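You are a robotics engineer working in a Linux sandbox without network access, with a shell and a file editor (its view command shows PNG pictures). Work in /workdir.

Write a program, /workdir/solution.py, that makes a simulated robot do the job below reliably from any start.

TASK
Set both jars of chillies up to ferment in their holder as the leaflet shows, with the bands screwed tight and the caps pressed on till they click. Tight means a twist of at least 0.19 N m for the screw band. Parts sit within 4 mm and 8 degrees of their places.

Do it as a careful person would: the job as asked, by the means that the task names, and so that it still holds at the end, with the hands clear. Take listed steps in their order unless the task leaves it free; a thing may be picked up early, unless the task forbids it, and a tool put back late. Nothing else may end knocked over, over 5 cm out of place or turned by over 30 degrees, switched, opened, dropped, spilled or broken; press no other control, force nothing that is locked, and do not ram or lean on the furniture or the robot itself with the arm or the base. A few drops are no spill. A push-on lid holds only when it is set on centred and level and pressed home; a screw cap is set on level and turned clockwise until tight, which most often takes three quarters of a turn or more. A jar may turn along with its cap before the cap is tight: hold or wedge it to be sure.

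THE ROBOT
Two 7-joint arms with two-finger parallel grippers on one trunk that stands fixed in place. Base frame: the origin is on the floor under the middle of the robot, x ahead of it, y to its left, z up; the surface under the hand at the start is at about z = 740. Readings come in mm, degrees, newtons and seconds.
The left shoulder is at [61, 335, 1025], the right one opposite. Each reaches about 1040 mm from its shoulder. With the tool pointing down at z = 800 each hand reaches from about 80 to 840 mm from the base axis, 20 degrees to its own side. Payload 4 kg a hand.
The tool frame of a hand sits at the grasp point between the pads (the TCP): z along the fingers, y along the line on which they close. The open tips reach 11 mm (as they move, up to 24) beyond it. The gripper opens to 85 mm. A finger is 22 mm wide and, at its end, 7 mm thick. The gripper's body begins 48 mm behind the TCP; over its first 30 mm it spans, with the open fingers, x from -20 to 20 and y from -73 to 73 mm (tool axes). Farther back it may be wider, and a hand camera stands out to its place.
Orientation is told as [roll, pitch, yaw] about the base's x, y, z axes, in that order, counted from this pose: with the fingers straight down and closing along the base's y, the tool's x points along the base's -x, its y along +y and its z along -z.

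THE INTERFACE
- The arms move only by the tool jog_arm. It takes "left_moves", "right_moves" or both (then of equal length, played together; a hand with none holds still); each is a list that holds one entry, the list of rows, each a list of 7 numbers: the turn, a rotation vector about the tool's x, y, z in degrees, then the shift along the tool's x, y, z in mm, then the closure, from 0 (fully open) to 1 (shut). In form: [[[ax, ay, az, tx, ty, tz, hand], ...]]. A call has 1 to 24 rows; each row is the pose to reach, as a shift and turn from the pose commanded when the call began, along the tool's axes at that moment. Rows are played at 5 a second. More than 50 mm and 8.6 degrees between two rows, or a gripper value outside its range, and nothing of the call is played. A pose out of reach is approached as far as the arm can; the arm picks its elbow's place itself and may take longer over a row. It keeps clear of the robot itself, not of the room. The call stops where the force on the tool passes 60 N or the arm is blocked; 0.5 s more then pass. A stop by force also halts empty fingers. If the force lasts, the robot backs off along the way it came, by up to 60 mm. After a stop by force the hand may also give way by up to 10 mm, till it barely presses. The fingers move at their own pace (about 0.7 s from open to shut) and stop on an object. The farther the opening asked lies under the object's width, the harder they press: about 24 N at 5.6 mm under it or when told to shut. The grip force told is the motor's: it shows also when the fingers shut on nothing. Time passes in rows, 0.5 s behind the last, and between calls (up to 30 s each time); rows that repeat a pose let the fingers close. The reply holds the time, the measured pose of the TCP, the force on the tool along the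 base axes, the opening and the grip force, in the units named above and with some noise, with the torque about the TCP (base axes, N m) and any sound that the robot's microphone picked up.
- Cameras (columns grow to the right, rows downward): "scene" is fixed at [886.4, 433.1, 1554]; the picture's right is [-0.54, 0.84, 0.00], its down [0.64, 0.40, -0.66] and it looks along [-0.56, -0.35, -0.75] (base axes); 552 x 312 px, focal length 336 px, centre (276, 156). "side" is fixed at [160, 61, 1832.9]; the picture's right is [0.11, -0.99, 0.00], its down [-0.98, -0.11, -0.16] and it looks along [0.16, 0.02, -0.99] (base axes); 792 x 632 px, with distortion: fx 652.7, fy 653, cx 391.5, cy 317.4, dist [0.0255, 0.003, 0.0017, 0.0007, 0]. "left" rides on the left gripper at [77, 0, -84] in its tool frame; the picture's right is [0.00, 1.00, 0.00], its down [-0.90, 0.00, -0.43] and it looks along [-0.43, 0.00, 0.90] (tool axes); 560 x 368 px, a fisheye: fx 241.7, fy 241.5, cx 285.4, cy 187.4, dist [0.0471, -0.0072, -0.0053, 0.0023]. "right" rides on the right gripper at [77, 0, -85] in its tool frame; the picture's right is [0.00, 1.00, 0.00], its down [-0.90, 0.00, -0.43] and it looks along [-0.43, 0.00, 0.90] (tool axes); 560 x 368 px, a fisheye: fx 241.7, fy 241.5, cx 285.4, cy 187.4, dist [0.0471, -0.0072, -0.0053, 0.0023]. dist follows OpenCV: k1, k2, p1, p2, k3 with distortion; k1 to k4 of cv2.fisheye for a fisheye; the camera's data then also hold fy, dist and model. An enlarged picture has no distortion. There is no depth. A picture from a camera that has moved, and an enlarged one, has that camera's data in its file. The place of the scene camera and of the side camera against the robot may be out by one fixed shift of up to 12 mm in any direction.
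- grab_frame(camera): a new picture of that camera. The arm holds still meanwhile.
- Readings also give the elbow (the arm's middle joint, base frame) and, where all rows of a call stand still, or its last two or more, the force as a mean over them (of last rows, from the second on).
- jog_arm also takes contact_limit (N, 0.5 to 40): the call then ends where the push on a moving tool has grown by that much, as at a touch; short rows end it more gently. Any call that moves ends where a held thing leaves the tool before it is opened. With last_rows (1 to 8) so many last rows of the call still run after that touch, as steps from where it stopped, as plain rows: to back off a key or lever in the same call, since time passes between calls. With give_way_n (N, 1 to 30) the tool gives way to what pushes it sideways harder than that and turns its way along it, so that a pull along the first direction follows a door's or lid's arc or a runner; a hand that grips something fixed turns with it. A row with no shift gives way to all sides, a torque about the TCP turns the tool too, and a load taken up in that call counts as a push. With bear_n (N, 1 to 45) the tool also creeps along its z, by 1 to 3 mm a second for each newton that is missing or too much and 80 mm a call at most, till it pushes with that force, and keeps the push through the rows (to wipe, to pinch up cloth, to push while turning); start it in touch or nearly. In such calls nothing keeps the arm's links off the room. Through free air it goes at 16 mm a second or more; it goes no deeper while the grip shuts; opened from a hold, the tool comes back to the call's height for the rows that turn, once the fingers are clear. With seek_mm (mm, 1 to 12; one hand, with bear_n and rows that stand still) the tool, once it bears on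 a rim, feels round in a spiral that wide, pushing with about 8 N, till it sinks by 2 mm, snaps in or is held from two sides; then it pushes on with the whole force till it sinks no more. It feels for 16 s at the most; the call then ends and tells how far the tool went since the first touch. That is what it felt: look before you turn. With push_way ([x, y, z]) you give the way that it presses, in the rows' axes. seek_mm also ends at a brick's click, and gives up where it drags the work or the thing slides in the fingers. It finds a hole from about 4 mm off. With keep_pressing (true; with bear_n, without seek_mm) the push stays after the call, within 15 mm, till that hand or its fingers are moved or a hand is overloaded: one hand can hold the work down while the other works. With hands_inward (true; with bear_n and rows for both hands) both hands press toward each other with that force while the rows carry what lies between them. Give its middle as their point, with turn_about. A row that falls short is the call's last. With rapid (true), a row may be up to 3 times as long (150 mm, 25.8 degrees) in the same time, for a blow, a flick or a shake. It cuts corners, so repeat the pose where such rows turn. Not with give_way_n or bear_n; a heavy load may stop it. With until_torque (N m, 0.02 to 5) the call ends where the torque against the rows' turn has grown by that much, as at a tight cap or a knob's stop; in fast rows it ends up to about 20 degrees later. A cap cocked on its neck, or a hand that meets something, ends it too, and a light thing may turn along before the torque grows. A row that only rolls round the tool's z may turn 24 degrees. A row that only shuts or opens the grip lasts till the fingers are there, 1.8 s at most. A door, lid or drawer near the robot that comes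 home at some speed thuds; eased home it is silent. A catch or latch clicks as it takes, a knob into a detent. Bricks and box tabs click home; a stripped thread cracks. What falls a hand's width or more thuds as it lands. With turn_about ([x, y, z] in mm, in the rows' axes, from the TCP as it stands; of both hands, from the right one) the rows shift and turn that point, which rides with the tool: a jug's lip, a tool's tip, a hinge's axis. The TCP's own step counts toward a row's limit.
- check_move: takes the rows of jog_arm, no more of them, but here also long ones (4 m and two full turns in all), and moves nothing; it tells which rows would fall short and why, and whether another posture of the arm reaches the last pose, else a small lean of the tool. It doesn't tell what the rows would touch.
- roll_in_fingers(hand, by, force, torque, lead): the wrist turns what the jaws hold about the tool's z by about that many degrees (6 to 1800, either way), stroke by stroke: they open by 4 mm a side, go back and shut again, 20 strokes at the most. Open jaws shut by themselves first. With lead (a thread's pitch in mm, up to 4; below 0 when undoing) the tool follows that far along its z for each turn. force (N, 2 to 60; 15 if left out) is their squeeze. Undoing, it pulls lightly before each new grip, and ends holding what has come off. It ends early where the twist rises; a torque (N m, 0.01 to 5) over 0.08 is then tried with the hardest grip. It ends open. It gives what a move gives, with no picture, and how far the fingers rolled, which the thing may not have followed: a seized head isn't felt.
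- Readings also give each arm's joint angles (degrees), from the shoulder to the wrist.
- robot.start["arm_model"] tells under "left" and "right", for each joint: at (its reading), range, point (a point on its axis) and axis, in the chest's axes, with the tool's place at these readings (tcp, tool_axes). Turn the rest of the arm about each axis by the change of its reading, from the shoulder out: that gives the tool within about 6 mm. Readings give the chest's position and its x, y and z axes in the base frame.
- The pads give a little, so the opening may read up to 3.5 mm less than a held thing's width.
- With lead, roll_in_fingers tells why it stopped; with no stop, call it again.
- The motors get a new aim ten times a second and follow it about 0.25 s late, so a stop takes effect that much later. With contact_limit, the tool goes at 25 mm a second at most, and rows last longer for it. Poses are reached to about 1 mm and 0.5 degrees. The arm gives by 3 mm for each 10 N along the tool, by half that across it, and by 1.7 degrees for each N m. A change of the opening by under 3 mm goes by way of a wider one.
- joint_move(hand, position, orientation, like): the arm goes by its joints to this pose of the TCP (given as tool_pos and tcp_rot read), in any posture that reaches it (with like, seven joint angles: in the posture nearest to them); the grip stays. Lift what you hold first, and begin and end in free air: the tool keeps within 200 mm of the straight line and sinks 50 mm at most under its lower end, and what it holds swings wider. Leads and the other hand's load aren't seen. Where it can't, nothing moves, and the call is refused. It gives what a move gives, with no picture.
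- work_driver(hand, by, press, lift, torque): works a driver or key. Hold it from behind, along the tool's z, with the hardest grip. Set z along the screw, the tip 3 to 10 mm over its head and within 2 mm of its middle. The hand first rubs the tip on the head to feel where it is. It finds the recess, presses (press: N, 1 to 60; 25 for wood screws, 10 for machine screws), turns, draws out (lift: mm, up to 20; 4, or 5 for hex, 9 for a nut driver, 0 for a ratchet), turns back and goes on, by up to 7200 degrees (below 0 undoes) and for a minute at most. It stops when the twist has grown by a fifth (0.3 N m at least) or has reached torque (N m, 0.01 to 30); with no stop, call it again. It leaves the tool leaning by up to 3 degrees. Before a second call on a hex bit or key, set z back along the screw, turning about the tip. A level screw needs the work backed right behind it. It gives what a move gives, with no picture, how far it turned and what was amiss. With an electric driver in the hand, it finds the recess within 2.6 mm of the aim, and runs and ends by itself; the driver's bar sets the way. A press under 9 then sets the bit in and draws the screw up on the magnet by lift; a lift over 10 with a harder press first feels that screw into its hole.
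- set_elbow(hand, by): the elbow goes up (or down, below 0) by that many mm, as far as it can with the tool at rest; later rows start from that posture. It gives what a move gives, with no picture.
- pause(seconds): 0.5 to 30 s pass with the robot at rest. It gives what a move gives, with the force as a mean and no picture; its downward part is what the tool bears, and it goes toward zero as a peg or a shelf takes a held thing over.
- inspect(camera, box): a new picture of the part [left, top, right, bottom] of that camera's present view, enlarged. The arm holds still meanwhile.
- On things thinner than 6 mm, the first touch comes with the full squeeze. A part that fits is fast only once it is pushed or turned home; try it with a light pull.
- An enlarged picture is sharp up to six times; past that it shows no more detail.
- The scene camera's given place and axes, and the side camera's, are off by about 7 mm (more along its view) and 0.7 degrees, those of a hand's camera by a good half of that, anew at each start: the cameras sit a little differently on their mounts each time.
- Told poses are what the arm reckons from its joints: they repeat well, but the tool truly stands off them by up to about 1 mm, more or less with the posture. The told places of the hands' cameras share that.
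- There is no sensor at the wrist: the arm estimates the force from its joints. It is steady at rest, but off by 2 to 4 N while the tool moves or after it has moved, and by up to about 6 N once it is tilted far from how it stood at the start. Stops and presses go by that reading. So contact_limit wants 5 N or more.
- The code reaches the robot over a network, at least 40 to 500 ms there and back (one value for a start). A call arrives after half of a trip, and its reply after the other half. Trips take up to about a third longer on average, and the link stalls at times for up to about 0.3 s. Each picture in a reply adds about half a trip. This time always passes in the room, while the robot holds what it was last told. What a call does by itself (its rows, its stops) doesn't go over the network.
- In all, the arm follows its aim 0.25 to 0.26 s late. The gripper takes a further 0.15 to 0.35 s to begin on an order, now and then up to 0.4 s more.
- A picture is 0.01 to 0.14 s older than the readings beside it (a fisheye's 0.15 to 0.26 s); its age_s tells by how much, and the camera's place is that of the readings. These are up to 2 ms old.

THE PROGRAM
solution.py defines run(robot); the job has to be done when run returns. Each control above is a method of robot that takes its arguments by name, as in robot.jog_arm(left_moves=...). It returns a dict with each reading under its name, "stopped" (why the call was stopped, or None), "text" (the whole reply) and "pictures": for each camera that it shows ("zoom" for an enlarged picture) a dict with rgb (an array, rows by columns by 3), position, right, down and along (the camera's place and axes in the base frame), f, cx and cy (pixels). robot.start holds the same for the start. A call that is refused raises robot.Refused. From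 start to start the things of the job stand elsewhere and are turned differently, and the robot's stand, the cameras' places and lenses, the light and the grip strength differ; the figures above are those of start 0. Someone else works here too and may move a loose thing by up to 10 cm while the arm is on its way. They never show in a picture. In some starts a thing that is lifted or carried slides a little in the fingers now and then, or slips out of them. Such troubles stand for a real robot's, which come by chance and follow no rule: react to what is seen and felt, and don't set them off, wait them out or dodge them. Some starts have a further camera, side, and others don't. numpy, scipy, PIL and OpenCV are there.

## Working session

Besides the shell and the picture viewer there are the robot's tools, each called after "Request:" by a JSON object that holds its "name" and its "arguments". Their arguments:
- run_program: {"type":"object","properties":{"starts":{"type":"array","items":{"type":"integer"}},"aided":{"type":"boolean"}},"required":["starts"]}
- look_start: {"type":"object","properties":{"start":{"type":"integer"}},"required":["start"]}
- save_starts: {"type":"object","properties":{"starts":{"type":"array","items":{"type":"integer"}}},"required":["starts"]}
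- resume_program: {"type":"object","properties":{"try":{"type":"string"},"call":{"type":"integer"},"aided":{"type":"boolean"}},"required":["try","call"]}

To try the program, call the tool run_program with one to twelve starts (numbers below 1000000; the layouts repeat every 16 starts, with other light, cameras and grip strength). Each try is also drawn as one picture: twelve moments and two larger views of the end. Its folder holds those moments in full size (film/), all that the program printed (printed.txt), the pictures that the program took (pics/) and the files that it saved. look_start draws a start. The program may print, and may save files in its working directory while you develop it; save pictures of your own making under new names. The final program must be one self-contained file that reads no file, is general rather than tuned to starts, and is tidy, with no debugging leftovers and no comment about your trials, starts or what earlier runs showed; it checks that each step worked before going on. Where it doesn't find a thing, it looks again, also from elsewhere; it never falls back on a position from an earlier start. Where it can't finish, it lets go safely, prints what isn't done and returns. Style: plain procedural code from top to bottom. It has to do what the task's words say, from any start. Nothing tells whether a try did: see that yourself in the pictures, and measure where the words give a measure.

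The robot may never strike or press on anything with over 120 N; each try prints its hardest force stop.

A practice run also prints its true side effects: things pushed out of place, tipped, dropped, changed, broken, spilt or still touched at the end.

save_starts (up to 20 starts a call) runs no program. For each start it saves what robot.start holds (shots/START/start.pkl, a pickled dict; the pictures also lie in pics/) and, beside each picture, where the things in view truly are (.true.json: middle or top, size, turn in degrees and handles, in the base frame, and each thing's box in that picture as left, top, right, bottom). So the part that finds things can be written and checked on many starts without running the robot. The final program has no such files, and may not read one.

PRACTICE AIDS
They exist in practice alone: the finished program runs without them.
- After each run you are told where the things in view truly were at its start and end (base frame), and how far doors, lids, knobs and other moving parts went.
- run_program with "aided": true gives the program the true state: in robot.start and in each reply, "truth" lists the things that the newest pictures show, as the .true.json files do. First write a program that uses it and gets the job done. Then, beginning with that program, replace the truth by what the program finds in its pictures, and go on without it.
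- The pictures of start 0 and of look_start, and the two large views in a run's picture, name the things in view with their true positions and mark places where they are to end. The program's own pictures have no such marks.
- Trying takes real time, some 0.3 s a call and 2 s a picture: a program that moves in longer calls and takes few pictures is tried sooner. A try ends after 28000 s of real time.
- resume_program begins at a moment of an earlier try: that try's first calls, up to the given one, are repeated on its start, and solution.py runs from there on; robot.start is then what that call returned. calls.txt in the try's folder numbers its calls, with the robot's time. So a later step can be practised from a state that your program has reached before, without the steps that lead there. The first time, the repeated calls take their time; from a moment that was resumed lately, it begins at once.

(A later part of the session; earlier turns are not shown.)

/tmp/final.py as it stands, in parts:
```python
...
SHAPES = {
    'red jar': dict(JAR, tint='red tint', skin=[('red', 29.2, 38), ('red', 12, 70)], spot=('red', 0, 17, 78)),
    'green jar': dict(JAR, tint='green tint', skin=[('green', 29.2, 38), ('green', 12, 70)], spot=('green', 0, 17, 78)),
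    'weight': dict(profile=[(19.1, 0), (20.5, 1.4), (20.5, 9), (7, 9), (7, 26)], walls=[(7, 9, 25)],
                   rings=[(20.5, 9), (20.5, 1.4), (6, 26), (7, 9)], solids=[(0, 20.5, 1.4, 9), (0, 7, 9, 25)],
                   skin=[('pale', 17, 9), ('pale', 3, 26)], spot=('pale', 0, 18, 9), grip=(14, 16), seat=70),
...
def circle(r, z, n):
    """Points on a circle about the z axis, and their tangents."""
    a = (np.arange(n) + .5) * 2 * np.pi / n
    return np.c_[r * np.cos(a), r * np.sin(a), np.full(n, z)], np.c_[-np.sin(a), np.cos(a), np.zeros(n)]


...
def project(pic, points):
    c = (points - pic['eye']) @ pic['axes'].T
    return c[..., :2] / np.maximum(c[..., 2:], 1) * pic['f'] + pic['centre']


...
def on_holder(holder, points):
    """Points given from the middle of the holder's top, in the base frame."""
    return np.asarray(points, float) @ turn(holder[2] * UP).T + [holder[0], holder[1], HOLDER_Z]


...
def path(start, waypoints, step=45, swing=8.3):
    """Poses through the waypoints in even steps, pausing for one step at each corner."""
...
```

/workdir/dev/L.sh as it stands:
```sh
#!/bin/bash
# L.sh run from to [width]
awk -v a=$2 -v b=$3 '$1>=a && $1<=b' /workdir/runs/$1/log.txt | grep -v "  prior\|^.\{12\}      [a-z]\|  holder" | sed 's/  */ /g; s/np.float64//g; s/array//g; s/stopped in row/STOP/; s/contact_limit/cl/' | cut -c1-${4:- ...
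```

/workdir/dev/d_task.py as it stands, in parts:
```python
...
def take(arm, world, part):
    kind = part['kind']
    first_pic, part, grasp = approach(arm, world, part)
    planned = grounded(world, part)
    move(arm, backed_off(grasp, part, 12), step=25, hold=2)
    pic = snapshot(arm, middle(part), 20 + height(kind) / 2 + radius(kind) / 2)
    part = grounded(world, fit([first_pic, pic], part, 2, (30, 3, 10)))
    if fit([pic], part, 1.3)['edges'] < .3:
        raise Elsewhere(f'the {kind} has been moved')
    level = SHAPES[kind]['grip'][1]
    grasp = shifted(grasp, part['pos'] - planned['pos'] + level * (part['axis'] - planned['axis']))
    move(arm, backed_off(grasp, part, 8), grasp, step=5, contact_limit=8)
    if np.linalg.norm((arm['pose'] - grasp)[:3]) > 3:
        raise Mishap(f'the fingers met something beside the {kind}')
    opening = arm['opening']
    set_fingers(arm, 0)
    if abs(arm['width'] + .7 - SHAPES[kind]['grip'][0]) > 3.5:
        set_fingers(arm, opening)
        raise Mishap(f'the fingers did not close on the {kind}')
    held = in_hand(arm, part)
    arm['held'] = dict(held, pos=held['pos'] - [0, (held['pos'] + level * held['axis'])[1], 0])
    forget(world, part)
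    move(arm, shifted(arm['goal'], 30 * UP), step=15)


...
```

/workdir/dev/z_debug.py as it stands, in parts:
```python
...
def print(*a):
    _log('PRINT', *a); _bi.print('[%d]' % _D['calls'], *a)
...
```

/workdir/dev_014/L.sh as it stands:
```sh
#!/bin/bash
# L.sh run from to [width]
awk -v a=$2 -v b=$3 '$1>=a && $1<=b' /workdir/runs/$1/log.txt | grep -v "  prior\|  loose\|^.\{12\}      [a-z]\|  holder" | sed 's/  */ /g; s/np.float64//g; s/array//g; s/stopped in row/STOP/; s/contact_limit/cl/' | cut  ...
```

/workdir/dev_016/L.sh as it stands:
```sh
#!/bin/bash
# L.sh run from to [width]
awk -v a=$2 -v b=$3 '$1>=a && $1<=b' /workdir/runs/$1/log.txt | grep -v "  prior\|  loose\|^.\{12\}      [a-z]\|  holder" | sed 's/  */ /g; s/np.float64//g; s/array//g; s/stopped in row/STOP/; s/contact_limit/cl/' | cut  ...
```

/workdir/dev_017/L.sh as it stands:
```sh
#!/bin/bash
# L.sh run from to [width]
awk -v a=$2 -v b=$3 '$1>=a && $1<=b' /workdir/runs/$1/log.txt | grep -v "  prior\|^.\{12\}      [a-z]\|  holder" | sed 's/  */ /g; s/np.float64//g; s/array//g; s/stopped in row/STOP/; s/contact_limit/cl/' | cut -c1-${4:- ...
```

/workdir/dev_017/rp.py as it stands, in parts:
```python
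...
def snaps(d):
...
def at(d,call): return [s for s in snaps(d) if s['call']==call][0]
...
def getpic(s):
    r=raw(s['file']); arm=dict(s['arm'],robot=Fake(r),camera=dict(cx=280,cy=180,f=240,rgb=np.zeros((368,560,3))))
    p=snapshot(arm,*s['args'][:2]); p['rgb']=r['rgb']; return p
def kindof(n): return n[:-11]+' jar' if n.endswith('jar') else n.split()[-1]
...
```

```bash
cd /workdir; awk '$1>=60 && $1<=175' runs/022_start129/log.txt | grep -v "  prior\|^.\{12\}      [a-z]" | sed 's/  */ /g; s/np.float64//g; s/array//g; s/stopped in row/STOP/; s/contact_limit/cl/' | cut -c1-190
```

```text
 60 79.2 MEAS cup 0.55 tilt 89 -> e 0.47 c 1.00 cup [ 557.3 -452.5 755.6] tilt 88.6 score 0.44 | err [ 291.6 -357.8 -16.6] tilt 0 yaw -34.0
 60 79.2 loose 10 of 14 cpu 8.9
 61 90.9 mv r [ 430.6 -469. 1080.3 -269.9 -0.1 -0. ] e [0.6 1. 0.3] F [-0.8, 1.1, 0.9] Tz -0.13 w 85.1 {'rough': True} 
 62 93.5 mv l [ 469.7 128.3 1079.8 -89.9 0. -0. ] e [-0.5 0. 0.1] F [-0.9, 0.9, 1.5] Tz -0.04 w 85.1 {'rough': True} 
 64 93.5 MEAS cup 0.93 tilt 0 -> e 0.99 c 1.00 cup [342.2 201. 749.2] tilt 0.0 score 0.99 | err [ 0.2 0. -0.8] tilt 0 yaw -3.0
 65 93.5 MEAS band 0.88 tilt 1 -> e 0.94 c 1.00 band [507.4 288. 749.2] tilt 0.4 score 0.94 | err [ 0.4 1. -0.8] tilt 0 yaw 104.0
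 66 93.5 MEAS weight 0.60 tilt 0 -> e 0.46 c 0.53 weight [417.6 104.9 749.8] tilt 1.5 score 0.35 | err [-126.1 -275.4 -0.2] tilt 0 yaw 59.0
 67 93.5 MEAS weight 0.55 tilt 0 -> e 0.22 c 1.00 weight [368.5 -33.7 750.5] tilt 1.0 score 0.22 | err [-206.3 291.4 0.5] tilt 0 yaw -177.0
 67 93.5 loose 12 of 14 cpu 5.1
 68 101.2 mv l [ 470.6 328.3 1079.9 -89.9 0. -0. ] e [0.3 0. 0.2] F [-1.4, 1.3, 1.9] Tz -0.11 w 85.1 {'rough': True} 
 70 101.2 MEAS weight 0.96 tilt 1 -> e 0.89 c 1.00 weight [544.7 381. 750.2] tilt 0.2 score 0.89 | err [0.7 1. 0.2] tilt 0 yaw 59.0
 71 101.2 MEAS red jar 0.49 tilt 1 -> e 0.71 c 1.00 red jar [363.3 357.7 748.9] tilt 0.5 score 0.71 | err [ 0.5 0. -1.1] tilt 0 yaw -66.0
 71 101.2 loose 14 of 14 cpu 1.4
 71 101.2 leaflet {'way': 0, 'foot': (668.0617065429688), 'ends': ((-238.26388549804685), (207.73611450195315))}
 71 101.2 ===== green jar green jar
 72 105.0 mv l [ 430. 469.8 1080.4 -89.9 0. -0. ] e [ 0. -0.2 0.4] F [-0.9, 0.6, 0.6] Tz -0.01 w 85.1 {'rough': True} 
 73 105.0 grasp (([ 468.8, -282.1, 814.3, -270. , 0. , -0. , 0. ]), 76) cpu 0.3
 74 109.2 mv r [ 469.5 -282.4 914.3 -269.9 0. -0. ] e [ 0.7 -0.3 0.7] F [0.9, 2.5, 0.5] Tz -0.06 w 76.3 
 75 109.2 MEAS green jar 0.77 tilt 0 -> e 0.73 c 0.95 green jar [ 469.4 -280.7 748.4] tilt 0.1 score 0.71 | err [ 0.3 1.3 -1.6] tilt 0 yaw 54.0
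 76 109.2 loose 14 of 14 cpu 0.8
 76 109.2 CLOSE green jar [ 469.4 -280.6 748.1] tilt 0.1 score 0.71 | err [ 0.3 1.4 -1.9] tilt 0 yaw 54.0 cpu 0.9
 77 109.2 grasp (([ 469.4, -280.6, 814.3, -270. , 0. , -0. , 0. ]), 76) cpu 0.4
 78 112.1 mv r [ 469.3 -281.2 879.6 -269.9 -0. 0.1] e [-0.1 -0.6 0.2] F [-0.5, 0.1, 0.3] Tz -0.04 w 76.3 
 80 116.0 mv r [ 469.4 -280.9 813.7 -269.9 -0. 0.1] e [ 0.1 -0.2 -0.6] F [-0.5, 1.7, 2.0] Tz -0.08 w 76.3 {'cl': 8} 
 81 117.8 mv r [ 469.3 -280.9 813.8 -269.9 -0. 0.1] e F [-0.5, 1.7, 1.7] Tz -0.07 w 57.6 
 82 118.8 mv r [ 470. -281. 845.3 -269.9 -0. 0.1] e [ 0.7 -0.3 1.2] F [-1.1, 1.3, 2.0] Tz -0.03 w 57.2 
 83 122.6 PRINT green jar: the green jar slipped out of the fingers
 84 123.7 mv r [ 482.5 -44.6 922.9 -180.3 -0. -0.4] e [-0.5 -0.5 -0.3] F [-1.0, 0.9, -0.7] Tz -0.06 w 0.0 {'rough': True} 
 85 124.7 mv r [ 482.2 -43.4 1000.2 -180.2 -0.2 -0.3] e [-0.3 1.2 0.2] F [0.2, 0.3, -0.4] Tz -0.09 w 0.0 {'rough': True} 
 86 127.9 mv r [ 470.1 -106. 1080.2 -270. -0.2 0.1] e [0.1 0.7 0.5] F [-0.5, 1.0, 0.2] Tz -0.02 w 85.1 {'rough': True} 
 87 127.9 loose 13 of 14 cpu 1.1
 88 131.1 mv r [ 469.9 -306. 1080.1 -269.9 -0.2 0.1] e [0.1 0.7 0.4] F [-0.3, 1.9, 1.2] Tz -0.04 w 85.1 {'rough': True} 
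 90 131.1 MEAS green jar 0.68 tilt 1 -> e 0.69 c 1.00 green jar [ 489. -129.6 749.5] tilt 0.6 score 0.69 | err [-0.6 -0.1 -0.5] tilt 0 yaw 135.0
 90 131.1 loose 14 of 14 cpu 2.0
 91 131.1 grasp (([ 489. , -129.6, 814.3, -270. , 0. , -0. , 0. ]), 76) cpu 0.3
 92 136.5 mv r [ 489.4 -128.9 913.9 -269.9 -0.2 0.1] e [ 0.4 0.7 -0.2] F [-0.3, 0.7, 1.6] Tz -0.07 w 76.3 
 93 136.5 MEAS green jar 0.69 tilt 1 -> e 0.70 c 0.91 green jar [ 489.6 -129.4 748.7] tilt 0.1 score 0.67 | err [-0.3 0.7 -1.3] tilt 0 yaw 135.0
 94 136.5 loose 14 of 14 cpu 0.4
 94 136.5 CLOSE green jar [ 489.8 -129. 748.2] tilt 0.1 score 0.67 | err [-0.2 1. -1.8] tilt 0 yaw 135.0 cpu 0.5
 95 136.5 grasp (([ 489.8, -129. , 814.3, -270. , 0. , -0. , 0. ]), 76) cpu 0.2
 96 138.9 mv r [ 490.5 -129.2 879.6 -269.9 -0.1 0.1] e [ 0.7 -0.2 0.1] F [-0.2, 1.5, 1.4] Tz -0.18 w 76.3 
 98 142.7 mv r [ 489.9 -129. 814.2 -269.9 -0.2 0.2] e [ 0.2 0. -0.1] F [-0.5, 1.8, 0.7] Tz -0.02 w 76.3 {'cl': 8} 
 99 145.0 mv r [ 489.7 -129. 814. -269.9 -0.1 0.1] e F [-0.3, 1.0, 0.6] Tz 0.02 w 56.1 
 100 146.0 mv r [ 489.8 -128.9 844.4 -269.9 -0.2 0.1] e [0. 0.1 0.1] F [-0.6, 1.1, -3.8] Tz -0.09 w 56.1 
 101 149.8 mv r [ 482.1 -44.4 882. -180.4 0.1 -0. ] e [ 0.1 -0.1 -0.1] F [0.2, 0.4, -1.3] Tz -0.19 w 56.1 
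 102 149.8 HELD green jar [481.8 -43.7 816.8] tilt 0.7 score 0.74 | err [-0. 0.7 -1.2] tilt 0 yaw -136.0 tool [-0.3 -0.6 65.2] [0.2 0.6]
 103 149.8 holder [0.0, -0.0, 0.0, -0.0, -0.0, -0.0] [521.28, 13.19, -3.85] q 0.40 cpu 0.1
 103 149.8 TARGET [517.6 -41.7] pocket [517.6 -41.7]
 104 151.9 mv r [ 517.8 -41.9 850.3 -180. -0.3 -0.3] e [ 0.1 -0.3 0.1] F [-0.5, 0.8, -1.6] Tz -0.02 w 56.1 
 105 153.5 mv r [ 517.7 -41.4 844.1 -179.9 -0.3 -0.3] e [-0. 0.3 19.9] F [0.3, 1.3, -1.5] Tz -0.09 w 56.1 {'cl': 6} STOP 5 (right hand): the force on the tool changed by as muc 
 106 154.7 mv r [ 517.8 -41.4 844.1 -180. -0.3 -0.3] e [ 0.1 0. 19.9] F [-0.1, 1.2, -1.9] Tz -0.11 w 56.1 {'cl': 7} STOP 3 (right hand): the force on the tool changed by as muc 
 106 154.7 LOWER above 19.9 foot [517.8 -41.2 16.9]
 107 171.8 mv r [ 520.9 -40.6 844.1 -181.1 -0.4 -0.5] e F [-0.3, 3.0, 5.2] Tz -0.05 w 56.1 {'seek_mm': 3, 'bear_n': 12} 
 108 173.0 mv r [ 520.6 -44. 865.1 -180.2 -0.5 -0.2] e [-0.3 -3.4 -4. ] F [-0.1, 1.0, -3.4] Tz -0.09 w 56.1 
 109 174.8 mv r [ 481.9 -43.3 883.2 -179.7 -0.1 -0. ] e [-0.1 1. -0.3] F [1.1, 0.5, -2.3] Tz -0.09 w 56.1 
 110 174.8 HELD green jar [481.6 -42.8 818.3] tilt 0.7 score 0.74 | err [-0. 0.8 -0.7] tilt 0 yaw -135.0 tool [-0.3 -0.6 64.9] [0.5 0.6]
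 111 174.8 holder [-0.0, 0.0, -0.0, 0.0, -0.0, -0.0] [521.37, 13.48, -3.94] q 0.46 cpu 0.1
 111 174.8 TARGET [517.6 -41.4] pocket [517.6 -41.4]
 112 177.0 mv r [ 517.9 -41.4 850.1 -180.1 -0.5 -0.4] e [ 0.5 -0. 0.2] F [-0.2, -0.1, -1.0] Tz 0.02 w 56.1 
 113 178.6 mv r [ 517.7 -41.9 844.1 -180.2 -0.5 -0.3] e [ 0.2 -0.5 20.4] F [-0.8, 0.5, 0.7] Tz 0.01 w 56.1 {'cl': 6} STOP 5 (right hand): the force on the tool changed by as muc 
 114 179.8 mv r [ 517.9 -41.8 844.2 -180.2 -0.5 -0.4] e [ 0.2 0.1 20.3] F [-0.8, 1.2, -1.3] Tz -0.08 w 56.1 {'cl': 7} STOP 3 (right hand): the force on the tool changed by as muc 
 114 179.8 LOWER above 20.3 foot [518. -41.8 17.3]
 115 197.0 mv r [ 518.3 -45. 844. -181.2 -0.4 -0.7] e F [2.0, 0.3, 7.5] Tz -0.08 w 56.1 {'seek_mm': 3, 'bear_n': 12} 
 116 198.2 mv r [ 514.9 -44.4 864.6 -180. -0.4 -0.7] e [-3.4 0.6 -4.4] F [-0.6, 0.7, -3.2] Tz -0.08 w 56.1 
 117 199.8 mv r [ 482.5 -44.2 882.9 -179.9 -0.3 0.1] e [ 0.5 0.1 -0.3] F [-0.3, 1.1, -2.9] Tz -0.08 w 56.1 
 118 199.8 HELD green jar [481.7 -43.7 818.2] tilt 0.9 score 0.75 | err [-0.5 -0. -0.8] tilt 1 yaw -135.0 tool [-0.6 -0.8 64.7] [0.8 0.6]
 119 199.8 holder [-0.0, -0.0, 0.0, -0.0, -0.0, -0.0] [521.26, 13.52, -3.95] q 0.40 cpu 0.1
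 119 199.8 TARGET [517.5 -41.3] pocket [517.5 -41.3]
 120 202.2 mv r [ 518.3 -40.9 849.6 -179.9 -0.4 -0.6] e [ 0. 0.5 -0.1] F [-0.4, 0.4, -0.7] Tz 0.04 w 56.1 
 121 203.7 mv r [ 518.3 -41. 844.1 -179.9 -0.4 -0.6] e [ 0. 0.3 20.3] F [0.4, 1.1, -1.4] Tz 0.05 w 56.1 {'cl': 6} STOP 5 (right hand): the force on the tool changed by as muc 
 122 204.9 mv r [ 518.4 -40.9 844. -179.9 -0.4 -0.6] e [ 0.1 0.1 20.3] F [0.1, 1.1, -1.4] Tz 0.13 w 56.1 {'cl': 7} STOP 3 (right hand): the force on the tool changed by as muc 
 122 204.9 LOWER above 20.3 foot [518.4 -40.5 17.3]
 123 222.1 mv r [ 519.7 -44.5 843.8 -181.1 -0.3 -0.9] e F [2.4, 1.1, 6.5] Tz -0.02 w 56.1 {'seek_mm': 3, 'bear_n': 12} 
 124 223.3 mv r [ 516.6 -44.4 864.7 -180.1 -0.4 -0.8] e [-3.1 0.1 -4.1] F [0.0, 1.5, -3.7] Tz -0.11 w 56.1 
 125 224.9 mv r [ 482.3 -44.1 883.1 -180. 0. 0.1] e [ 0.3 0.2 -0.1] F [0.3, 1.3, -2.1] Tz -0.06 w 56.1 
 126 224.9 HELD green jar [481.3 -43.5 818.3] tilt 1.2 score 0.74 | err [-0.8 1. -0.7] tilt 1 yaw -135.0 tool [-0.8 -0.6 64.8] [0.9 0.6]
 127 224.9 holder [0.0, -0.0, 0.0, -0.0, 0.0, 0.0] [521.19, 13.65, -3.99] q 0.43 cpu 0.1
 127 224.9 TARGET [517.4 -41.2] pocket [517.4 -41.2]
 128 227.1 mv r [ 516.4 -41.4 849.5 -179.7 -0.6 -1.1] e [ 0.2 -0.3 -0.3] F [-0.3, 0.7, -1.5] Tz 0.12 w 56.1 
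 129 228.6 mv r [ 516.1 -39.9 843.7 -179.7 -0.6 -1.1] e [-0.2 1.3 19.7] F [0.2, 0.5, -0.6] Tz -0.22 w 56.1 {'cl': 6} STOP 5 (right hand): the force on the tool changed by as muc 
 130 229.8 mv r [ 516.7 -40.7 843.9 -179.7 -0.5 -1. ] e [ 0.6 -0.8 20.1] F [0.0, 0.3, -2.2] Tz -0.16 w 56.1 {'cl': 7} STOP 3 (right hand): the force on the tool changed by as muc 
 130 229.8 LOWER above 20.1 foot [517. -40.6 17.1]
 131 247.0 mv r [ 519.8 -39.7 843.8 -180.6 -0.2 -1.3] e F [-1.7, 4.3, 4.5] Tz -0.03 w 56.1 {'seek_mm': 3, 'bear_n': 12} 
 132 248.2 mv r [ 518.5 -41.6 864.4 -179.9 -0.8 -0.9] e [-1.3 -1.9 -4.4] F [0.3, 0.6, -3.4] Tz 0.05 w 56.1 
 133 250.0 mv r [ 482.6 -44.5 883.4 -179.9 0.2 -0.1] e [ 0.6 -0.2 0.1] F [0.4, 1.9, -2.8] Tz 0.01 w 56.1 
 134 250.0 HELD green jar [481.6 -43.5 818.7] tilt 1.5 score 0.76 | err [-0.3 0.7 -1.3] tilt 1 yaw -135.0 tool [-1.1 -0.7 64.7] [1.3 0.7]
 135 250.0 holder [-0.0, 0.0, -0.0, 0.0, -0.0, -0.0] [521.22, 13.73, -3.95] q 0.46 cpu 0.1
 135 250.0 TARGET [517.4 -41.1] pocket [517.4 -41.1]
 136 252.3 mv r [ 517.3 -40.3 849.8 -179.9 -0.8 -1.2] e [ 0.2 -0.2 0.1] F [0.6, 0.9, -1.6] Tz -0.25 w 56.1 
 137 253.8 mv r [ 516.9 -39.6 843.9 -179.9 -0.8 -1.2] e [-0.2 0.6 20.3] F [0.0, 0.1, -1.5] Tz -0.19 w 56.1 {'cl': 6} STOP 5 (right hand): the force on the tool changed by as muc 
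 138 254.9 mv r [ 517. -39.8 843.9 -179.9 -0.8 -1.2] e [ 0.1 -0.2 20.2] F [0.3, 0.2, -1.9] Tz -0.09 w 56.1 {'cl': 7} STOP 3 (right hand): the force on the tool changed by as muc 
 138 254.9 LOWER above 20.2 foot [517.3 -40. 17.2]
 139 272.1 mv r [ 517.2 -43.4 843.7 -181.1 -0.6 -1.6] e F [3.0, 1.4, 6.2] Tz -0.15 w 56.1 {'seek_mm': 3, 'bear_n': 12} 
 140 273.3 mv r [ 514.6 -43.9 863.8 -180.1 -0.9 -1.1] e [-2.6 -0.5 -4.9] F [-0.8, 1.2, -3.3] Tz -0.07 w 56.1 
 141 274.9 mv r [ 482. -44.5 883.7 -179.6 0.3 -0.1] e [-0. -0.2 0.3] F [0.0, 2.0, -2.6] Tz -0.05 w 56.1 
 142 274.9 HELD green jar [480.5 -43.2 819. ] tilt 1.8 score 0.75 | err [-0.2 0.9 -1. ] tilt 1 yaw -135.0 tool [-1.6 -1. 64.7] [1.6 0.7]
 143 274.9 holder [-0.0, 0.0, -0.0, 0.0, 0.0, 0.0] [520.96, 13.36, -3.94] q 0.42 cpu 0.1
 143 274.9 TARGET [517.2 -41.5] pocket [517.2 -41.5]
 144 277.1 mv r [ 516.9 -43.2 849.2 -179.6 -0.8 -1.6] e [-0.1 -0.5 -0.5] F [1.1, 1.3, -0.5] Tz -0.11 w 56.1 
 145 278.6 mv r [ 517.3 -42.9 843.7 -179.6 -0.8 -1.5] e [ 0.3 -0.1 19.6] F [0.0, 0.7, 0.4] Tz 0.03 w 56.1 {'cl': 6} STOP 5 (right hand): the force on the tool changed by as muc 
 146 279.8 mv r [ 517.3 -42.9 843.7 -179.6 -0.8 -1.5] e [ 0. 0. 20.] F [0.3, 0.3, -0.5] Tz 0.01 w 56.1 {'cl': 7} STOP 3 (right hand): the force on the tool changed by as muc 
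 146 279.8 LOWER above 20.0 foot [517.4 -42.8 17. ]
 147 297.0 mv r [ 518.9 -46.8 843.6 -181.1 -0.5 -2.1] e F [3.4, 2.8, 6.6] Tz -0.12 w 56.1 {'seek_mm': 3, 'bear_n': 12} 
 148 298.2 mv r [ 515.9 -46.7 863.5 -180.1 -0.8 -1.7] e [-3. 0.1 -5.1] F [-0.2, 0.9, -3.4] Tz -0.21 w 56.1 
 148 298.2 PRINT green jar: the green jar does not go into its place
 149 299.4 mv r [ 516.1 -46.6 904. -180.1 -0.8 -1.7] e [0.2 0.1 0.5] F [-0.5, 1.3, -3.8] Tz -0.04 w 56.1 {'rough': True} 
 150 302.0 mv r [ 521.3 -217.3 839.7 -180. -0.8 -1.7] e [ 0.5 -0.5 -0. ] F [-1.1, 1.2, -1.8] Tz -0.06 w 56.1 
 151 302.0 HELD green jar [ 521.8 -217.7 775.4] tilt 0.7 score 0.79 | err [ 0.1 0.8 -0.6] tilt 1 yaw -135.0 tool [-1.4 -0.4 64.3] [2. 0.1]
 152 303.3 mv r [ 520.5 -217.7 824.4 -179.9 -0.1 -2.2] e [ 0.4 -0.8 0.1] F [-0.4, 2.6, -1.0] Tz -0.08 w 56.1 
 153 305.2 mv r [ 521. -217.5 813.6 -180. -0.1 -2.1] e [ 0.9 -0.6 2.4] F [0.4, 1.4, -0.1] Tz -0.03 w 56.1 {'cl': 6} STOP 5 (right hand): the force on the tool changed by as muc 
 153 305.2 LOWER above 2.3 foot [ 521.9 -217.2 -12.7]
 154 306.8 mv r [ 521.1 -217.5 813.7 -179.9 -0.1 -2.2] e F [-0.3, 0.2, 2.8] Tz -0.11 w 72.8 
 155 308.0 mv r [ 520.8 -217.2 849. -179.9 -0.2 -2.1] e [-0.2 0.3 0.4] F [0.1, 0.5, -1.3] Tz -0.12 w 72.8 
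 156 308.0 grasp (([ 521.9, -217.2, 814.3, -180. , 0. , -0. , 0. ]), 76) cpu 0.4
 157 310.2 mv r [ 522.4 -217. 913.3 -179.9 -0.1 -0.1] e [ 0.5 0.2 -0.3] F [-0.3, 0.1, -0.1] Tz -0.22 w 76.8 
 158 310.2 MEAS green jar 1.00 tilt 0 -> e 0.80 c 0.96 green jar [ 521.4 -217.3 748.3] tilt 0.4 score 0.78 | err [-0.3 0.6 -1.7] tilt 0 yaw -135.0
 159 310.2 loose 14 of 14 cpu 1.5
 159 310.2 CLOSE green jar [ 521.3 -217.2 748.1] tilt 0.4 score 0.76 | err [-0.4 0.6 -1.9] tilt 0 yaw -135.0 cpu 1.6
 160 310.2 grasp (([ 521.3, -217.2, 814.3, -180. , 0. , -0. , 0. ]), 76) cpu 0.4
 161 313.9 mv r [ 521. -217. 879.2 -180. -0.1 0.1] e [-0.3 0.2 -0.3] F [-0.3, 1.1, 1.2] Tz -0.01 w 76.8 
 163 317.7 mv r [ 521.5 -217.2 814.2 -180. -0.1 0.1] e [ 0.1 0.1 -0.1] F [-0.2, 2.0, 1.3] Tz -0.1 w 76.8 {'cl': 8} 
 164 319.3 mv r [ 521.2 -217.7 813.8 -180. -0.2 0.1] e F [0.3, 1.9, 1.2] Tz -0.04 w 56.1 
 165 320.3 mv r [ 520.8 -216.9 843.7 -180. -0.2 0.2] e [-0.6 0.4 -0.6] F [0.4, 0.2, -2.5] Tz -0.01 w 56.1 
 166 323.1 mv r [ 479.1 -41.4 881.7 -180. 0. 0.2] e [-0.1 0.1 -0.2] F [-0.3, -0.3, -1.5] Tz 0.13 w 56.1 
 167 323.1 HELD green jar [479.5 -40.8 817.3] tilt 0.6 score 0.75 | err [-0.3 0.8 -0.7] tilt 0 yaw -135.0 tool [ 0.6 -0.6 64.4] [0.1 0.5]
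 168 323.1 holder [0.0, -0.0, 0.0, -0.0, -0.0, -0.0] [521.38, 13.55, -3.92] q 0.44 cpu 0.1
 168 323.1 TARGET [517.6 -41.3] pocket [517.6 -41.3]
 169 325.3 mv r [ 516.9 -41.1 849.5 -180. -0.4 -0. ] e [-0. 0.3 0.1] F [0.2, 0.5, -1.2] Tz -0.03 w 56.1 
 170 326.8 mv r [ 517. -42.2 843.9 -180. -0.4 0. ] e [ 0.1 -0.9 20.5] F [0.2, 0.8, -0.8] Tz 0.08 w 56.1 {'cl': 6} STOP 5 (right hand): the force on the tool changed by as muc 
 171 328.0 mv r [ 517. -42.2 843.9 -180. -0.4 0. ] e [ 0. 0. 20.5] F [-0.2, 0.5, -1.4] Tz -0.1 w 56.1 {'cl': 7} STOP 3 (right hand): the force on the tool changed by as muc 
 171 328.0 LOWER above 20.5 foot [517.6 -42.1 17.5]
 172 345.2 mv r [ 517.8 -45.3 843.6 -181. -0.3 -0.3] e F [2.1, 0.6, 7.0] Tz -0.12 w 56.1 {'seek_mm': 3, 'bear_n': 12} 
 173 346.4 mv r [ 514.5 -44.8 863.9 -179.9 -0.3 -0.2] e [-3.3 0.5 -4.7] F [0.0, 1.7, -2.2] Tz -0.02 w 56.1 
 174 348.2 mv r [ 479.2 -41.1 882.7 -179.9 0.1 0.2] e [0. 0.4 0. ] F [0.4, 1.5, -2.6] Tz -0.06 w 56.1 
 175 348.2 HELD green jar [479.1 -40.4 818.2] tilt 0.7 score 0.74 | err [-0.4 1.1 -0.8] tilt 0 yaw -135.0 tool [ 0.2 -0.5 64.5] [0.4 0.4]
```

```bash
cd /workdir; ls runs/022_start129 runs/022_start129/film; cat runs/022_start129/printed.txt | head -20
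```

```text
runs/022_start129:
calls.txt
film
film.png
joints.txt
log.txt
pics
printed.txt
snaps.pkl
solution.py
state_71.pkl
state_805.pkl

runs/022_start129/film:
00_0s.png
01_74s.png
02_125s.png
03_370s.png
04_596s.png
05_1050s.png
06_1322s.png
07_1854s.png
08_2286s.png
09_3144s.png
10_3673s.png
11_4198s.png
[83] green jar: the green jar slipped out of the fingers
[148] green jar: the green jar does not go into its place
[213] green jar: the green jar does not go into its place
[278] green jar: the green jar does not go into its place
[343] green jar: the green jar does not go into its place
[408] green jar: the green jar does not go into its place
[473] green jar: the green jar does not go into its place
[538] green jar: the green jar does not go into its place
[603] green jar: the green jar does not go into its place
[668] green jar: the green jar does not go into its place
[733] green jar: the green jar does not go into its place
[798] green jar: the green jar does not go into its place
[864] red jar: the red jar does not go into its place
[929] red jar: the red jar does not go into its place
[994] red jar: the red jar does not go into its place
[1059] red jar: the red jar does not go into its place
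[1124] red jar: the red jar does not go into its place
[1189] red jar: the red jar does not go into its place
[1254] red jar: the red jar does not go into its place
[1319] red jar: the red jar does not go into its place
```

```bash
cd /workdir; grep "holder" runs/022_start129/log.txt | head -5; python3 - <<'E'
exec(open('/workdir/dev/rp.py').read())
S=snaps('022_start129')
for s in S:
    if s['call'] in (5,7,9,60,64,87,90,103,111):
        print(s['call'],s['by'],[(t['name'],t['centre'],t.get('yaw')) for t in s['truth'] if kindof(t['name']) not in SHAPES])
s=at('022_start129',103); pic=getpic(s)
im=pic['rgb'].copy()
for h,col in (([521.28,13.19,-3.85],(255,0,0)),):
    for side in (-1,1):
        for u in project(pic,on_holder(h,circle(30,0,48)[0]+[0,side*55,0])): cv2.circle(im,tuple((u*16).round().astype(int)),16,col,-1,cv2.LINE_AA,4)
    c=project(pic,on_holder(h,[[45,105,0],[45,-105,0],[-45,-105,0],[-45,105,0]]))
    cv2.polylines(im,[(c*16).astype(np.int32)],True,col,1,cv2.LINE_AA,4)
cv2.imwrite('/tmp/m.png',im[:,:,::-1]); print(im.shape)
E
```

```text
  14   23.7   holder [-1.8, -1.3, -0.33, 0.01, -0.18, 0.0] [520.91, 9.99, 0.25] q 1.00 cpu 0.2
  34   58.6   holder [-1.59, 1.69, -2.01, -0.02, 0.24, -0.0] [520.06, 10.74, -0.05] q 1.00 cpu 0.2
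 103  149.8   holder [0.0, -0.0, 0.0, -0.0, -0.0, -0.0] [521.28, 13.19, -3.85] q 0.40 cpu 0.1
 111  174.8   holder [-0.0, 0.0, -0.0, 0.0, -0.0, -0.0] [521.37, 13.48, -3.94] q 0.46 cpu 0.1
 119  199.8   holder [-0.0, -0.0, 0.0, -0.0, -0.0, -0.0] [521.26, 13.52, -3.95] q 0.40 cpu 0.1
60 measure [('brown drumette', [620.0, -438.0, 758.0], -176.0), ('yellow drumette', [620.0, -499.0, 759.0], -2.0)]
64 measure [('jar holder', [520.0, 10.0, 765.0], -90.0), ('blue prep board', [470.0, 10.0, 753.0], -90.0)]
87 look_round [('jar holder', [522.0, 34.0, 765.0], -94.0), ('blue prep board', [471.0, 15.0, 753.0], -90.0)]
90 measure [('brown drumette', [620.0, -438.0, 758.0], -176.0), ('yellow drumette', [620.0, -499.0, 759.0], -2.0)]
103 sight_target [('jar holder', [522.0, 34.0, 765.0], -94.0), ('blue prep board', [471.0, 15.0, 753.0], -90.0)]
111 sight_target [('jar holder', [522.0, 34.0, 765.0], -94.0), ('blue prep board', [471.0, 15.0, 753.0], -90.0)]
(560, 560, 3)
```

View /tmp/m.png

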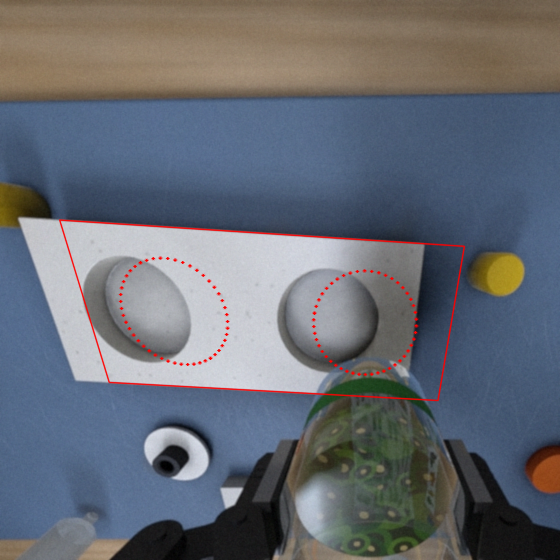

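```bash
cd /workdir; python3 - <<'E'
exec(open('/workdir/dev/rp.py').read())
for d in sorted(glob.glob('/workdir/runs/01[2-7]_*')+glob.glob('/workdir/runs/022_*')):
    if not os.path.exists(d+'/snaps.pkl'): continue
    try: S=snaps(d)
    except Exception as e: continue
    last=None; out=[]
    for s in S:
        for t in s['truth']:
            if t['name']=='jar holder':
                p=np.r_[t['centre'][:2],t['yaw']]
                if last is None or np.abs(p-last).max()>1.5: out.append((s['call'],p.tolist())); last=p
    if len(out)>1: print(os.path.basename(d),out)
E
grep -h "holder \[" runs/022_start1{28,30,31,33,35,36,37,38,39,40,41}/log.txt | awk '{print $(NF-2)}' | sort -n | uniq -c | tr '\n' ' '
```

```text
022_start129 [(4, [520.0, 10.0, -90.0]), (87, [522.0, 34.0, -94.0]), (1436, [524.0, 33.0, -94.0])]
022_start138 [(4, [520.0, 10.0, -90.0]), (99, [518.0, 9.0, -91.0])]
      1 0.38       2 0.39       2 0.40       9 0.41      13 0.42       2 0.43       8 0.44       2 0.45       3 0.46       1 0.49       1 0.54       1 0.55       5 0.56       2 0.57       3 0.58       3 0.89       2 0.90       7 0.91       1 0.99      21 1.00 
```

```bash
cd /workdir; dev/L.sh 022_start138 196 236 175
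```

```text
 196 401.5 mv l [ 419.4 375.4 786.4 -179.7 0. -0. ] e F [-0.3, -0.9, 0.9] Tz -0.04 w 19.2 
 197 403.0 mv l [ 419.3 375.3 815.9 -179.7 0. -0. ] e [ 0.1 -0.1 -0.1] F [0.0, -1.3, 0.5] Tz -0.01 w 19.2 
 198 407.9 mv l [ 481. 64.4 936.3 -180.2 0.1 -0.1] e [-0.7 -0.4 -0.1] F [1.9, -0.2, 0.5] Tz -0.27 w 19.2 
 199 407.9 HELD lid [480.7 63.3 899.8] tilt 0.0 score 0.98 | err [ 0.7 -0.7 -0.2] tilt 0 yaw 165.0 tool [-0.4 1.2 36.5] [ 0.1 -0.1]
 200 407.9 TARGET [520. 64.1] pocket [520. 64.1]
 201 412.1 mv l [ 520.4 65. 903.4 -180.1 0.1 -0.1] e [ 0.1 -0.2 -0.1] F [0.7, 0.0, 0.3] Tz 0.09 w 19.2 
 202 414.2 mv l [ 520. 64.5 892.6 -180.2 0.1 -0.1] e [-0.3 -0.7 3. ] F [0.6, -0.2, 5.1] Tz -0.11 w 19.2 {'cl': 6} 
 202 414.2 LOWER above 3.1 foot [519.7 63.4 94.1]
 203 416.6 mv l [ 519.9 64.6 892.6 -180.2 0.1 -0. ] e F [1.2, -0.7, 0.3] Tz 0.0 w 34.1 
 204 418.4 mv l [ 520.2 64.9 925.1 -180.1 0.1 -0.1] e [ 0.2 0.4 -2.5] F [0.5, -0.3, 1.3] Tz -0.08 w 34.1 
 205 420.4 mv l [ 504.4 64.6 947.9 -180.2 0.1 -0.1] e [-0.4 0.4 -0.6] F [1.6, -0.3, 1.1] Tz -0.16 w 34.1 
 206 420.4 PLACED lid [519.7 63.7 855.9] tilt 0.2 score 0.91 | err [ 0.7 -0.3 -0.1] tilt 0 yaw 165.0 shift [-0.3 -0.4 -0.1]
 206 420.4 ===== red jar band
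 207 420.4 grasp (([ 473.5, 239.2, 772.7, -180. , 0. , -0. , 0. ]), 74) cpu 0.3
 208 425.1 mv l [ 473.4 239.5 857.6 -180.2 0.1 -0. ] e [-0.1 0.3 -0.4] F [-0.2, -0.8, 0.9] Tz -0.11 w 74.0 
 209 425.1 MEAS band 0.97 tilt 2 -> e 0.98 c 1.00 band [474. 237.6 750. ] tilt 0.1 score 0.98 | err [ 0. -0.4 -0. ] tilt 0 yaw -132.0
 210 425.1 loose 8 of 8 cpu 0.3
 210 425.1 CLOSE band [474. 237.6 750. ] tilt 0.1 score 0.98 | err [ 0. -0.4 -0. ] tilt 0 yaw -132.0 cpu 0.6
 211 425.1 grasp (([ 474. , 237.6, 772.7, -180. , 0. , -0. , 0. ]), 74) cpu 0.3
 212 430.4 mv l [ 473.7 237.1 797.5 -180.2 0.1 -0. ] e [-0.3 -0.5 -0.3] F [1.3, -1.5, -0.4] Tz 0.05 w 74.0 
 214 433.7 mv l [ 474.6 236.9 775.1 -179.6 0.3 -0.1] e [ 0.6 -0.7 2.4] F [0.1, -0.9, 4.9] Tz -0.07 w 74.4 {'cl': 8} 
 215 436.2 mv l [ 474.2 237.8 773.9 -179.9 0. -0. ] e F [0.6, -0.8, 4.9] Tz -0.1 w 0.0 
 216 438.9 mv l [ 474.2 237.1 772.4 -179.8 -0. 0.1] e F [1.3, -0.1, 0.6] Tz -0.09 w 74.8 
 216 438.9 PRINT red jar: the fingers did not close on the band
 217 440.6 mv l [ 474.2 237.9 813.1 -179.9 -0.1 -0. ] e [ 0. 0.5 -0.3] F [-0.1, -1.0, 0.3] Tz -0.08 w 74.8 {'rough': True} 
 218 440.6 grasp (([ 474. , 237.6, 772.7, -150. , 0. , -0. , 0. ]), 74) cpu 0.4
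 219 444.1 mv l [ 473.6 237.8 857.1 -149.9 -0.1 -0.1] e [-0.4 0.2 -0.9] F [0.6, -1.1, -0.7] Tz 0.04 w 74.8 
 220 444.1 MEAS band 1.00 tilt 0 -> e 0.33 c 0.00 band [472.8 243.8 750.1] tilt 0.6 score 0.17 | err [ -1.2 -71.2 0.1] tilt 0 yaw -132.0
 222 444.1 MEAS band 0.86 tilt 1 -> e 0.93 c 1.00 band [474.3 314.2 750.5] tilt 0.3 score 0.93 | err [ 0.3 -0.8 0.5] tilt 0 yaw -132.0
 222 444.1 loose 8 of 8 cpu 0.5
 222 444.1 PRINT red jar: the band is not where it was
 223 448.8 mv l [ 473.6 238. 897.5 -149.9 -0. -0.1] e [-0.3 0.4 -0.2] F [1.0, -0.9, -0.4] Tz -0.01 w 74.8 {'rough': True} 
 224 448.8 grasp (([ 474.3, 314.2, 772.7, -150. , 0. , -0. , 0. ]), 74) cpu 0.2
 225 451.8 mv l [ 474.6 314.5 857.1 -149.9 -0.1 -0.1] e [ 0.3 0.3 -0.9] F [0.9, -1.2, -0.3] Tz 0.17 w 74.8 
 226 451.8 MEAS band 0.93 tilt 0 -> e 0.97 c 1.00 band [475. 314.2 750.2] tilt 0.4 score 0.97 | err [ 0.9 -0.8 0.2] tilt 0 yaw -132.0
 227 451.8 loose 8 of 8 cpu 0.4
 227 451.8 CLOSE band [475. 314.2 750.2] tilt 0.4 score 0.97 | err [ 0.9 -0.8 0.2] tilt 0 yaw -132.0 cpu 0.8
 228 451.8 grasp (([ 475. , 314.2, 772.7, -150. , 0. , -0. , 0. ]), 74) cpu 0.3
 229 457.0 mv l [ 474.7 314. 797.8 -149.9 -0.1 0.1] e [-0.3 -0.2 -0.4] F [0.6, 0.2, -0.1] Tz -0.06 w 74.8 
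 231 460.3 mv l [ 474.5 314.5 771.9 -149.9 -0. 0.2] e [-0.6 0.2 -0.8] F [0.9, -0.6, 0.8] Tz -0.05 w 74.8 {'cl': 8} 
 232 462.6 mv l [ 474.7 314.4 772.4 -150. 0. 0.1] e F [0.5, -0.4, 0.4] Tz -0.08 w 55.6 
 233 464.1 mv l [ 475.4 314.4 802.7 -150. 0. 0.1] e [0.5 0. 0.2] F [0.6, -0.9, -0.3] Tz -0.18 w 55.6 
 234 468.2 mv l [ 482.1 63.8 941.2 -180.1 0. 0.2] e [ 0.1 -0.3 0.7] F [-0.9, -1.3, 1.0] Tz -0.04 w 55.6 
 235 468.2 HELD band [482.4 62.6 919.2] tilt 0.2 score 0.97 | err [ 0.4 -0.4 0.2] tilt 0 yaw -163.0 tool [ 0.4 1.2 22. ] [-0.4 0. ]
 236 468.2 TARGET [520. 63.8] pocket [520. 64.1]
```

```bash
cd /workdir; grep -H "slipped\|has been moved\|not where it was\|did not close\|fell beside\|askew" runs/0{0[5-9],1*,2*}_*/printed.txt | sed 's/runs\///; s/\/printed.txt//' | cut -c1-120 | head -60
```

```text
013_start0:[76] red jar: the red jar sits askew
014_start101:[390] green jar: the cap is not where it was
014_start101:[398] green jar: the cap is not where it was
014_start102:[97] red jar: the weight sits askew
014_start103:[153] red jar: the red jar is not where it was
014_start103:[232] green jar: the weight is not where it was
014_start103:[237] green jar: the weight is not where it was
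014_start103:[242] green jar: the weight is not where it was
014_start104:[349] red jar: the bell is not where it was
014_start105:[403] green jar: the cap is not where it was
014_start105:[411] green jar: the cap is not where it was
014_start105:[489] red jar: the cap is not where it was
014_start105:[494] red jar: the cap is not where it was
014_start106:[309] green jar: the cup is not where it was
014_start106:[363] red jar: the bell is not where it was
014_start108:[65] red jar: the red jar is not where it was
014_start108:[70] red jar: the red jar is not where it was
014_start109:[241] green jar: the band is not where it was
014_start109:[420] red jar: the cap is not where it was
014_start110:[403] red jar: the cap is not where it was
014_start110:[411] red jar: the cap is not where it was
014_start110:[419] red jar: the cap is not where it was
014_start110:[427] red jar: the cap is not where it was
014_start110:[435] red jar: the cap is not where it was
014_start110:[443] red jar: the cap is not where it was
014_start110:[451] red jar: the cap is not where it was
014_start110:[459] red jar: the cap is not where it was
014_start111:[267] red jar: the cap is not where it was
014_start111:[275] red jar: the cap is not where it was
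014_start111:[283] red jar: the cap is not where it was
014_start111:[291] red jar: the cap is not where it was
014_start111:[299] red jar: the cap is not where it was
014_start111:[307] red jar: the cap is not where it was
014_start111:[315] red jar: the cap is not where it was
014_start111:[323] red jar: the cap is not where it was
016_start112:[156] green jar: the lid is not where it was
016_start112:[162] green jar: the lid is not where it was
016_start113:[78] green jar: the green jar slipped out of the fingers
016_start113:[165] green jar: the weight is not where it was
016_start113:[171] green jar: the weight is not where it was
016_start114:[119] red jar: the weight is not where it was
016_start114:[125] red jar: the weight is not where it was
016_start115:[116] red jar: the weight slipped out of the fingers
016_start115:[462] green jar: the bell is not where it was
016_start115:[468] green jar: the bell is not where it was
016_start116:[176] red jar: the lid is not where it was
016_start116:[182] red jar: the lid is not where it was
016_start118:[247] green jar: the band is not where it was
016_start118:[253] green jar: the band is not where it was
016_start119:[364] red jar: the bell is not where it was
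016_start123:[181] red jar: the lid is not where it was
016_start123:[187] red jar: the lid is not where it was
016_start123:[331] green jar: the cup slipped out of the fingers
022_start129:[83] green jar: the green jar slipped out of the fingers
022_start136:[105] red jar: the red jar slipped out of the fingers
022_start136:[194] red jar: the lid is not where it was
022_start138:[216] red jar: the fingers did not close on the band
022_start138:[222] red jar: the band is not where it was
```

```bash
cd /workdir; dev/L.sh 022_start136 100 112 175; echo ...; dev/L.sh 022_start136 183 215 175
```

```text
 100 151.1 mv l [ 405.8 382.5 879.1 -269.9 0.2 0. ] e [-0. 0.4 0. ] F [-1.0, -1.3, 0.3] Tz -0.04 w 76.4 
 102 154.8 mv l [ 405.9 381.5 814. -269.9 0.2 0.1] e [ 0.1 -0.3 -0.3] F [-1.3, -0.7, 0.7] Tz 0.0 w 76.4 {'cl': 8} 
 103 156.9 mv l [ 405.6 381.5 814. -269.9 0.2 0.1] e F [-1.3, -0.8, -0.3] Tz 0.0 w 57.8 
 104 157.8 mv l [ 406.1 381.5 844.2 -269.9 0.2 0.1] e [ 0.3 -0.2 -0. ] F [0.4, -1.5, -3.0] Tz -0.07 w 57.8 
 105 160.6 PRINT red jar: the red jar slipped out of the fingers
 106 161.7 mv l [ 418.8 208.4 922.4 -220.5 0.3 -0.1] e [-0.2 1.7 -0.2] F [-0.7, -0.6, -0.4] Tz -0.16 w 0.0 {'rough': True} 
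 107 162.7 mv l [ 419. 209.2 1000.1 -220.5 0.2 -0.2] e [0.2 0.8 0.1] F [-0.6, -1.8, 0.4] Tz -0.15 w 0.0 {'rough': True} 
 108 166.9 mv l [ 418.9 127.3 1080. -90.2 0. 0.2] e [-0.1 0.3 0.3] F [-1.0, -0.4, -0.2] Tz -0.21 w 85.1 {'rough': True} 
 110 166.9 MEAS weight 0.82 tilt 1 -> e 0.56 c 1.00 weight [356.5 93.5 750.2] tilt 0.9 score 0.56 | err [ 53.6 -261.3 0.2] tilt 0 yaw 158.0
 111 166.9 MEAS weight 0.81 tilt 1 -> e 0.56 c 1.00 weight [356.6 93.6 750.5] tilt 0.7 score 0.56 | err [ 53.7 -261.3 0.5] tilt 0 yaw 158.0
 112 166.9 MEAS red jar 0.35 tilt 1 -> e 0.61 c 1.00 red jar [415.1 302.3 747.3] tilt 0.3 score 0.59 | err [ 0.1 1. -2.7] tilt 0 yaw -153.0
 112 166.9 loose 13 of 13 cpu 1.9
...
 183 259.8 TARGET [469.8 -45.1] pocket [469.8 -45.1]
 184 261.9 mv r [ 470.7 -44.2 901.8 -180. -0.3 -0.4] e [ 0.1 0.5 -0.5] F [-2.3, 0.0, 0.6] Tz 0.07 w 18.2 
 185 263.8 mv r [ 470.9 -45. 891.6 -180. -0.3 -0.4] e [ 0.3 -0.4 3. ] F [-1.3, 0.2, 1.0] Tz 0.08 w 18.2 {'cl': 6} STOP 5 (right hand): the force on the tool changed by as muc 
 185 263.8 LOWER above 3.3 foot [470.3 -45.3 94.3]
 186 265.1 mv r [ 470.9 -44.9 891.6 -180. -0.3 -0.4] e F [-1.1, 0.5, 0.7] Tz 0.08 w 33.4 
 187 266.3 mv r [ 470.8 -44.9 926.8 -180. -0.4 -0.3] e [-0.1 0.1 0.2] F [-2.4, 1.5, -1.9] Tz -0.08 w 33.4 
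 188 267.9 mv r [ 455.2 -44.8 948.5 -180. -0.2 0.1] e [0.5 0.3 0. ] F [-1.7, -0.4, -1.1] Tz -0.11 w 33.4 
 189 267.9 PLACED lid [470.2 -44.6 856.1] tilt 0.2 score 0.96 | err [-0.8 -0.6 0.1] tilt 0 yaw 112.0 shift [0.4 0.5 0.1]
 189 267.9 ===== red jar lid
 190 272.1 mv r [ 429.2 -468.8 1080.2 -180. -0.1 0.1] e [-0.8 1.2 0.2] F [-1.5, 1.2, -2.3] Tz -0.05 w 33.4 {'rough': True} 
 191 272.1 grasp (([ 413.4, 262.7, 785.8, -180. , 0. , -0. , 0. ]), 38) cpu 0.3
 192 276.4 mv l [ 413.2 263.1 858.5 -180. -0.2 0. ] e [-0.2 0.4 0.5] F [-1.7, -2.1, 0.8] Tz -0.16 w 37.6 
 193 276.4 MEAS lid 0.98 tilt 0 -> e 0.06 c 0.00 lid [413. 249.9 750.1] tilt 0.5 score 0.03 | err [ 55.1 158.8 -2.9] tilt 135 yaw 147.0
 194 276.4 loose 8 of 9 cpu 0.4
 194 276.4 PRINT red jar: the lid is not where it was
 195 278.2 mv l [ 412.9 262.8 897.9 -180.1 -0.2 0. ] e [-0.5 -0. -0.2] F [-0.7, -1.0, -1.4] Tz -0.04 w 37.6 {'rough': True} 
 196 279.3 mv l [ 412.9 262.6 1000. -180. -0.3 -0.1] e [-0.3 -0.2 0. ] F [-0.7, -1.5, 0.1] Tz -0.17 w 37.6 {'rough': True} 
 197 282.5 mv l [ 419.8 126.9 1080.2 -90. -0.1 -0. ] e [ 0.8 -0.2 0.5] F [-1.3, -2.1, -0.2] Tz -0.13 w 85.1 {'rough': True} 
 198 282.5 loose 8 of 9 cpu 0.8
 199 285.3 mv l [ 417.7 327.5 1079.8 -90. -0.1 -0. ] e [-0.2 0.4 0.1] F [-1.1, 0.2, 0.4] Tz -0.18 w 85.1 {'rough': True} 
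 200 285.3 loose 8 of 9 cpu 0.7
 201 287.5 mv l [ 429.8 469.7 1080.1 -90. -0.3 0.2] e [-0.2 -0.3 0.1] F [-1.4, -0.5, 0.6] Tz -0.03 w 85.1 {'rough': True} 
 202 291.6 mv r [ 420.2 -107.8 1079.2 -270. -0.1 -0.1] e [ 0.1 0.1 -0.5] F [-0.4, 0.5, -0.4] Tz -0.01 w 85.1 {'rough': True} 
 203 291.6 loose 8 of 9 cpu 0.7
 204 294.2 mv r [ 421. -308.3 1079.8 -270. -0.1 -0.1] e [-0.2 -0.4 0.1] F [-1.9, -0.4, -1.7] Tz -0.05 w 85.1 {'rough': True} 
 205 294.2 loose 8 of 9 cpu 0.5
 206 300.2 mv r [ 331.4 -304. 1079.8 -89.9 0.2 0. ] e [ 0. -0.6 0.1] F [-0.2, 2.3, -1.1] Tz -0.1 w 85.1 {'rough': True} 
 207 300.2 loose 8 of 9 cpu 1.1
 208 303.6 mv r [ 511.1 -122.8 1079. -89.9 0.1 0.1] e [ 0.7 -0.4 -0.7] F [-1.0, -1.5, -0.5] Tz -0.02 w 85.1 {'rough': True} 
 209 303.6 loose 8 of 9 cpu 0.7
 210 307.2 mv r [ 429.1 -469.5 1080.4 -90.2 0. 0.1] e [-0.9 0.5 0.4] F [-3.0, 1.1, -0.4] Tz -0.03 w 85.1 {'rough': True} 
 211 312.6 mv l [ 327.8 321.2 1079.3 -270. 0.2 -0.2] e [ 0.1 -0.4 -0.4] F [-0.5, 0.8, 1.1] Tz -0.01 w 85.1 {'rough': True} 
 212 312.6 loose 8 of 9 cpu 0.6
 213 315.4 mv l [ 509. 141.9 1079. -269.9 0.3 -0.1] e [ 0.3 -0.7 -0.7] F [-0.8, -0.9, 1.0] Tz -0.16 w 85.1 {'rough': True} 
 214 315.4 loose 8 of 9 cpu 0.7
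 215 321.6 mv l [ 487.8 407.6 1079. -90.1 -0.2 0. ] e [ 0.3 0.1 -0.7] F [-1.6, -1.0, -0.1] Tz -0.09 w 85.1 {'rough': True} 
```

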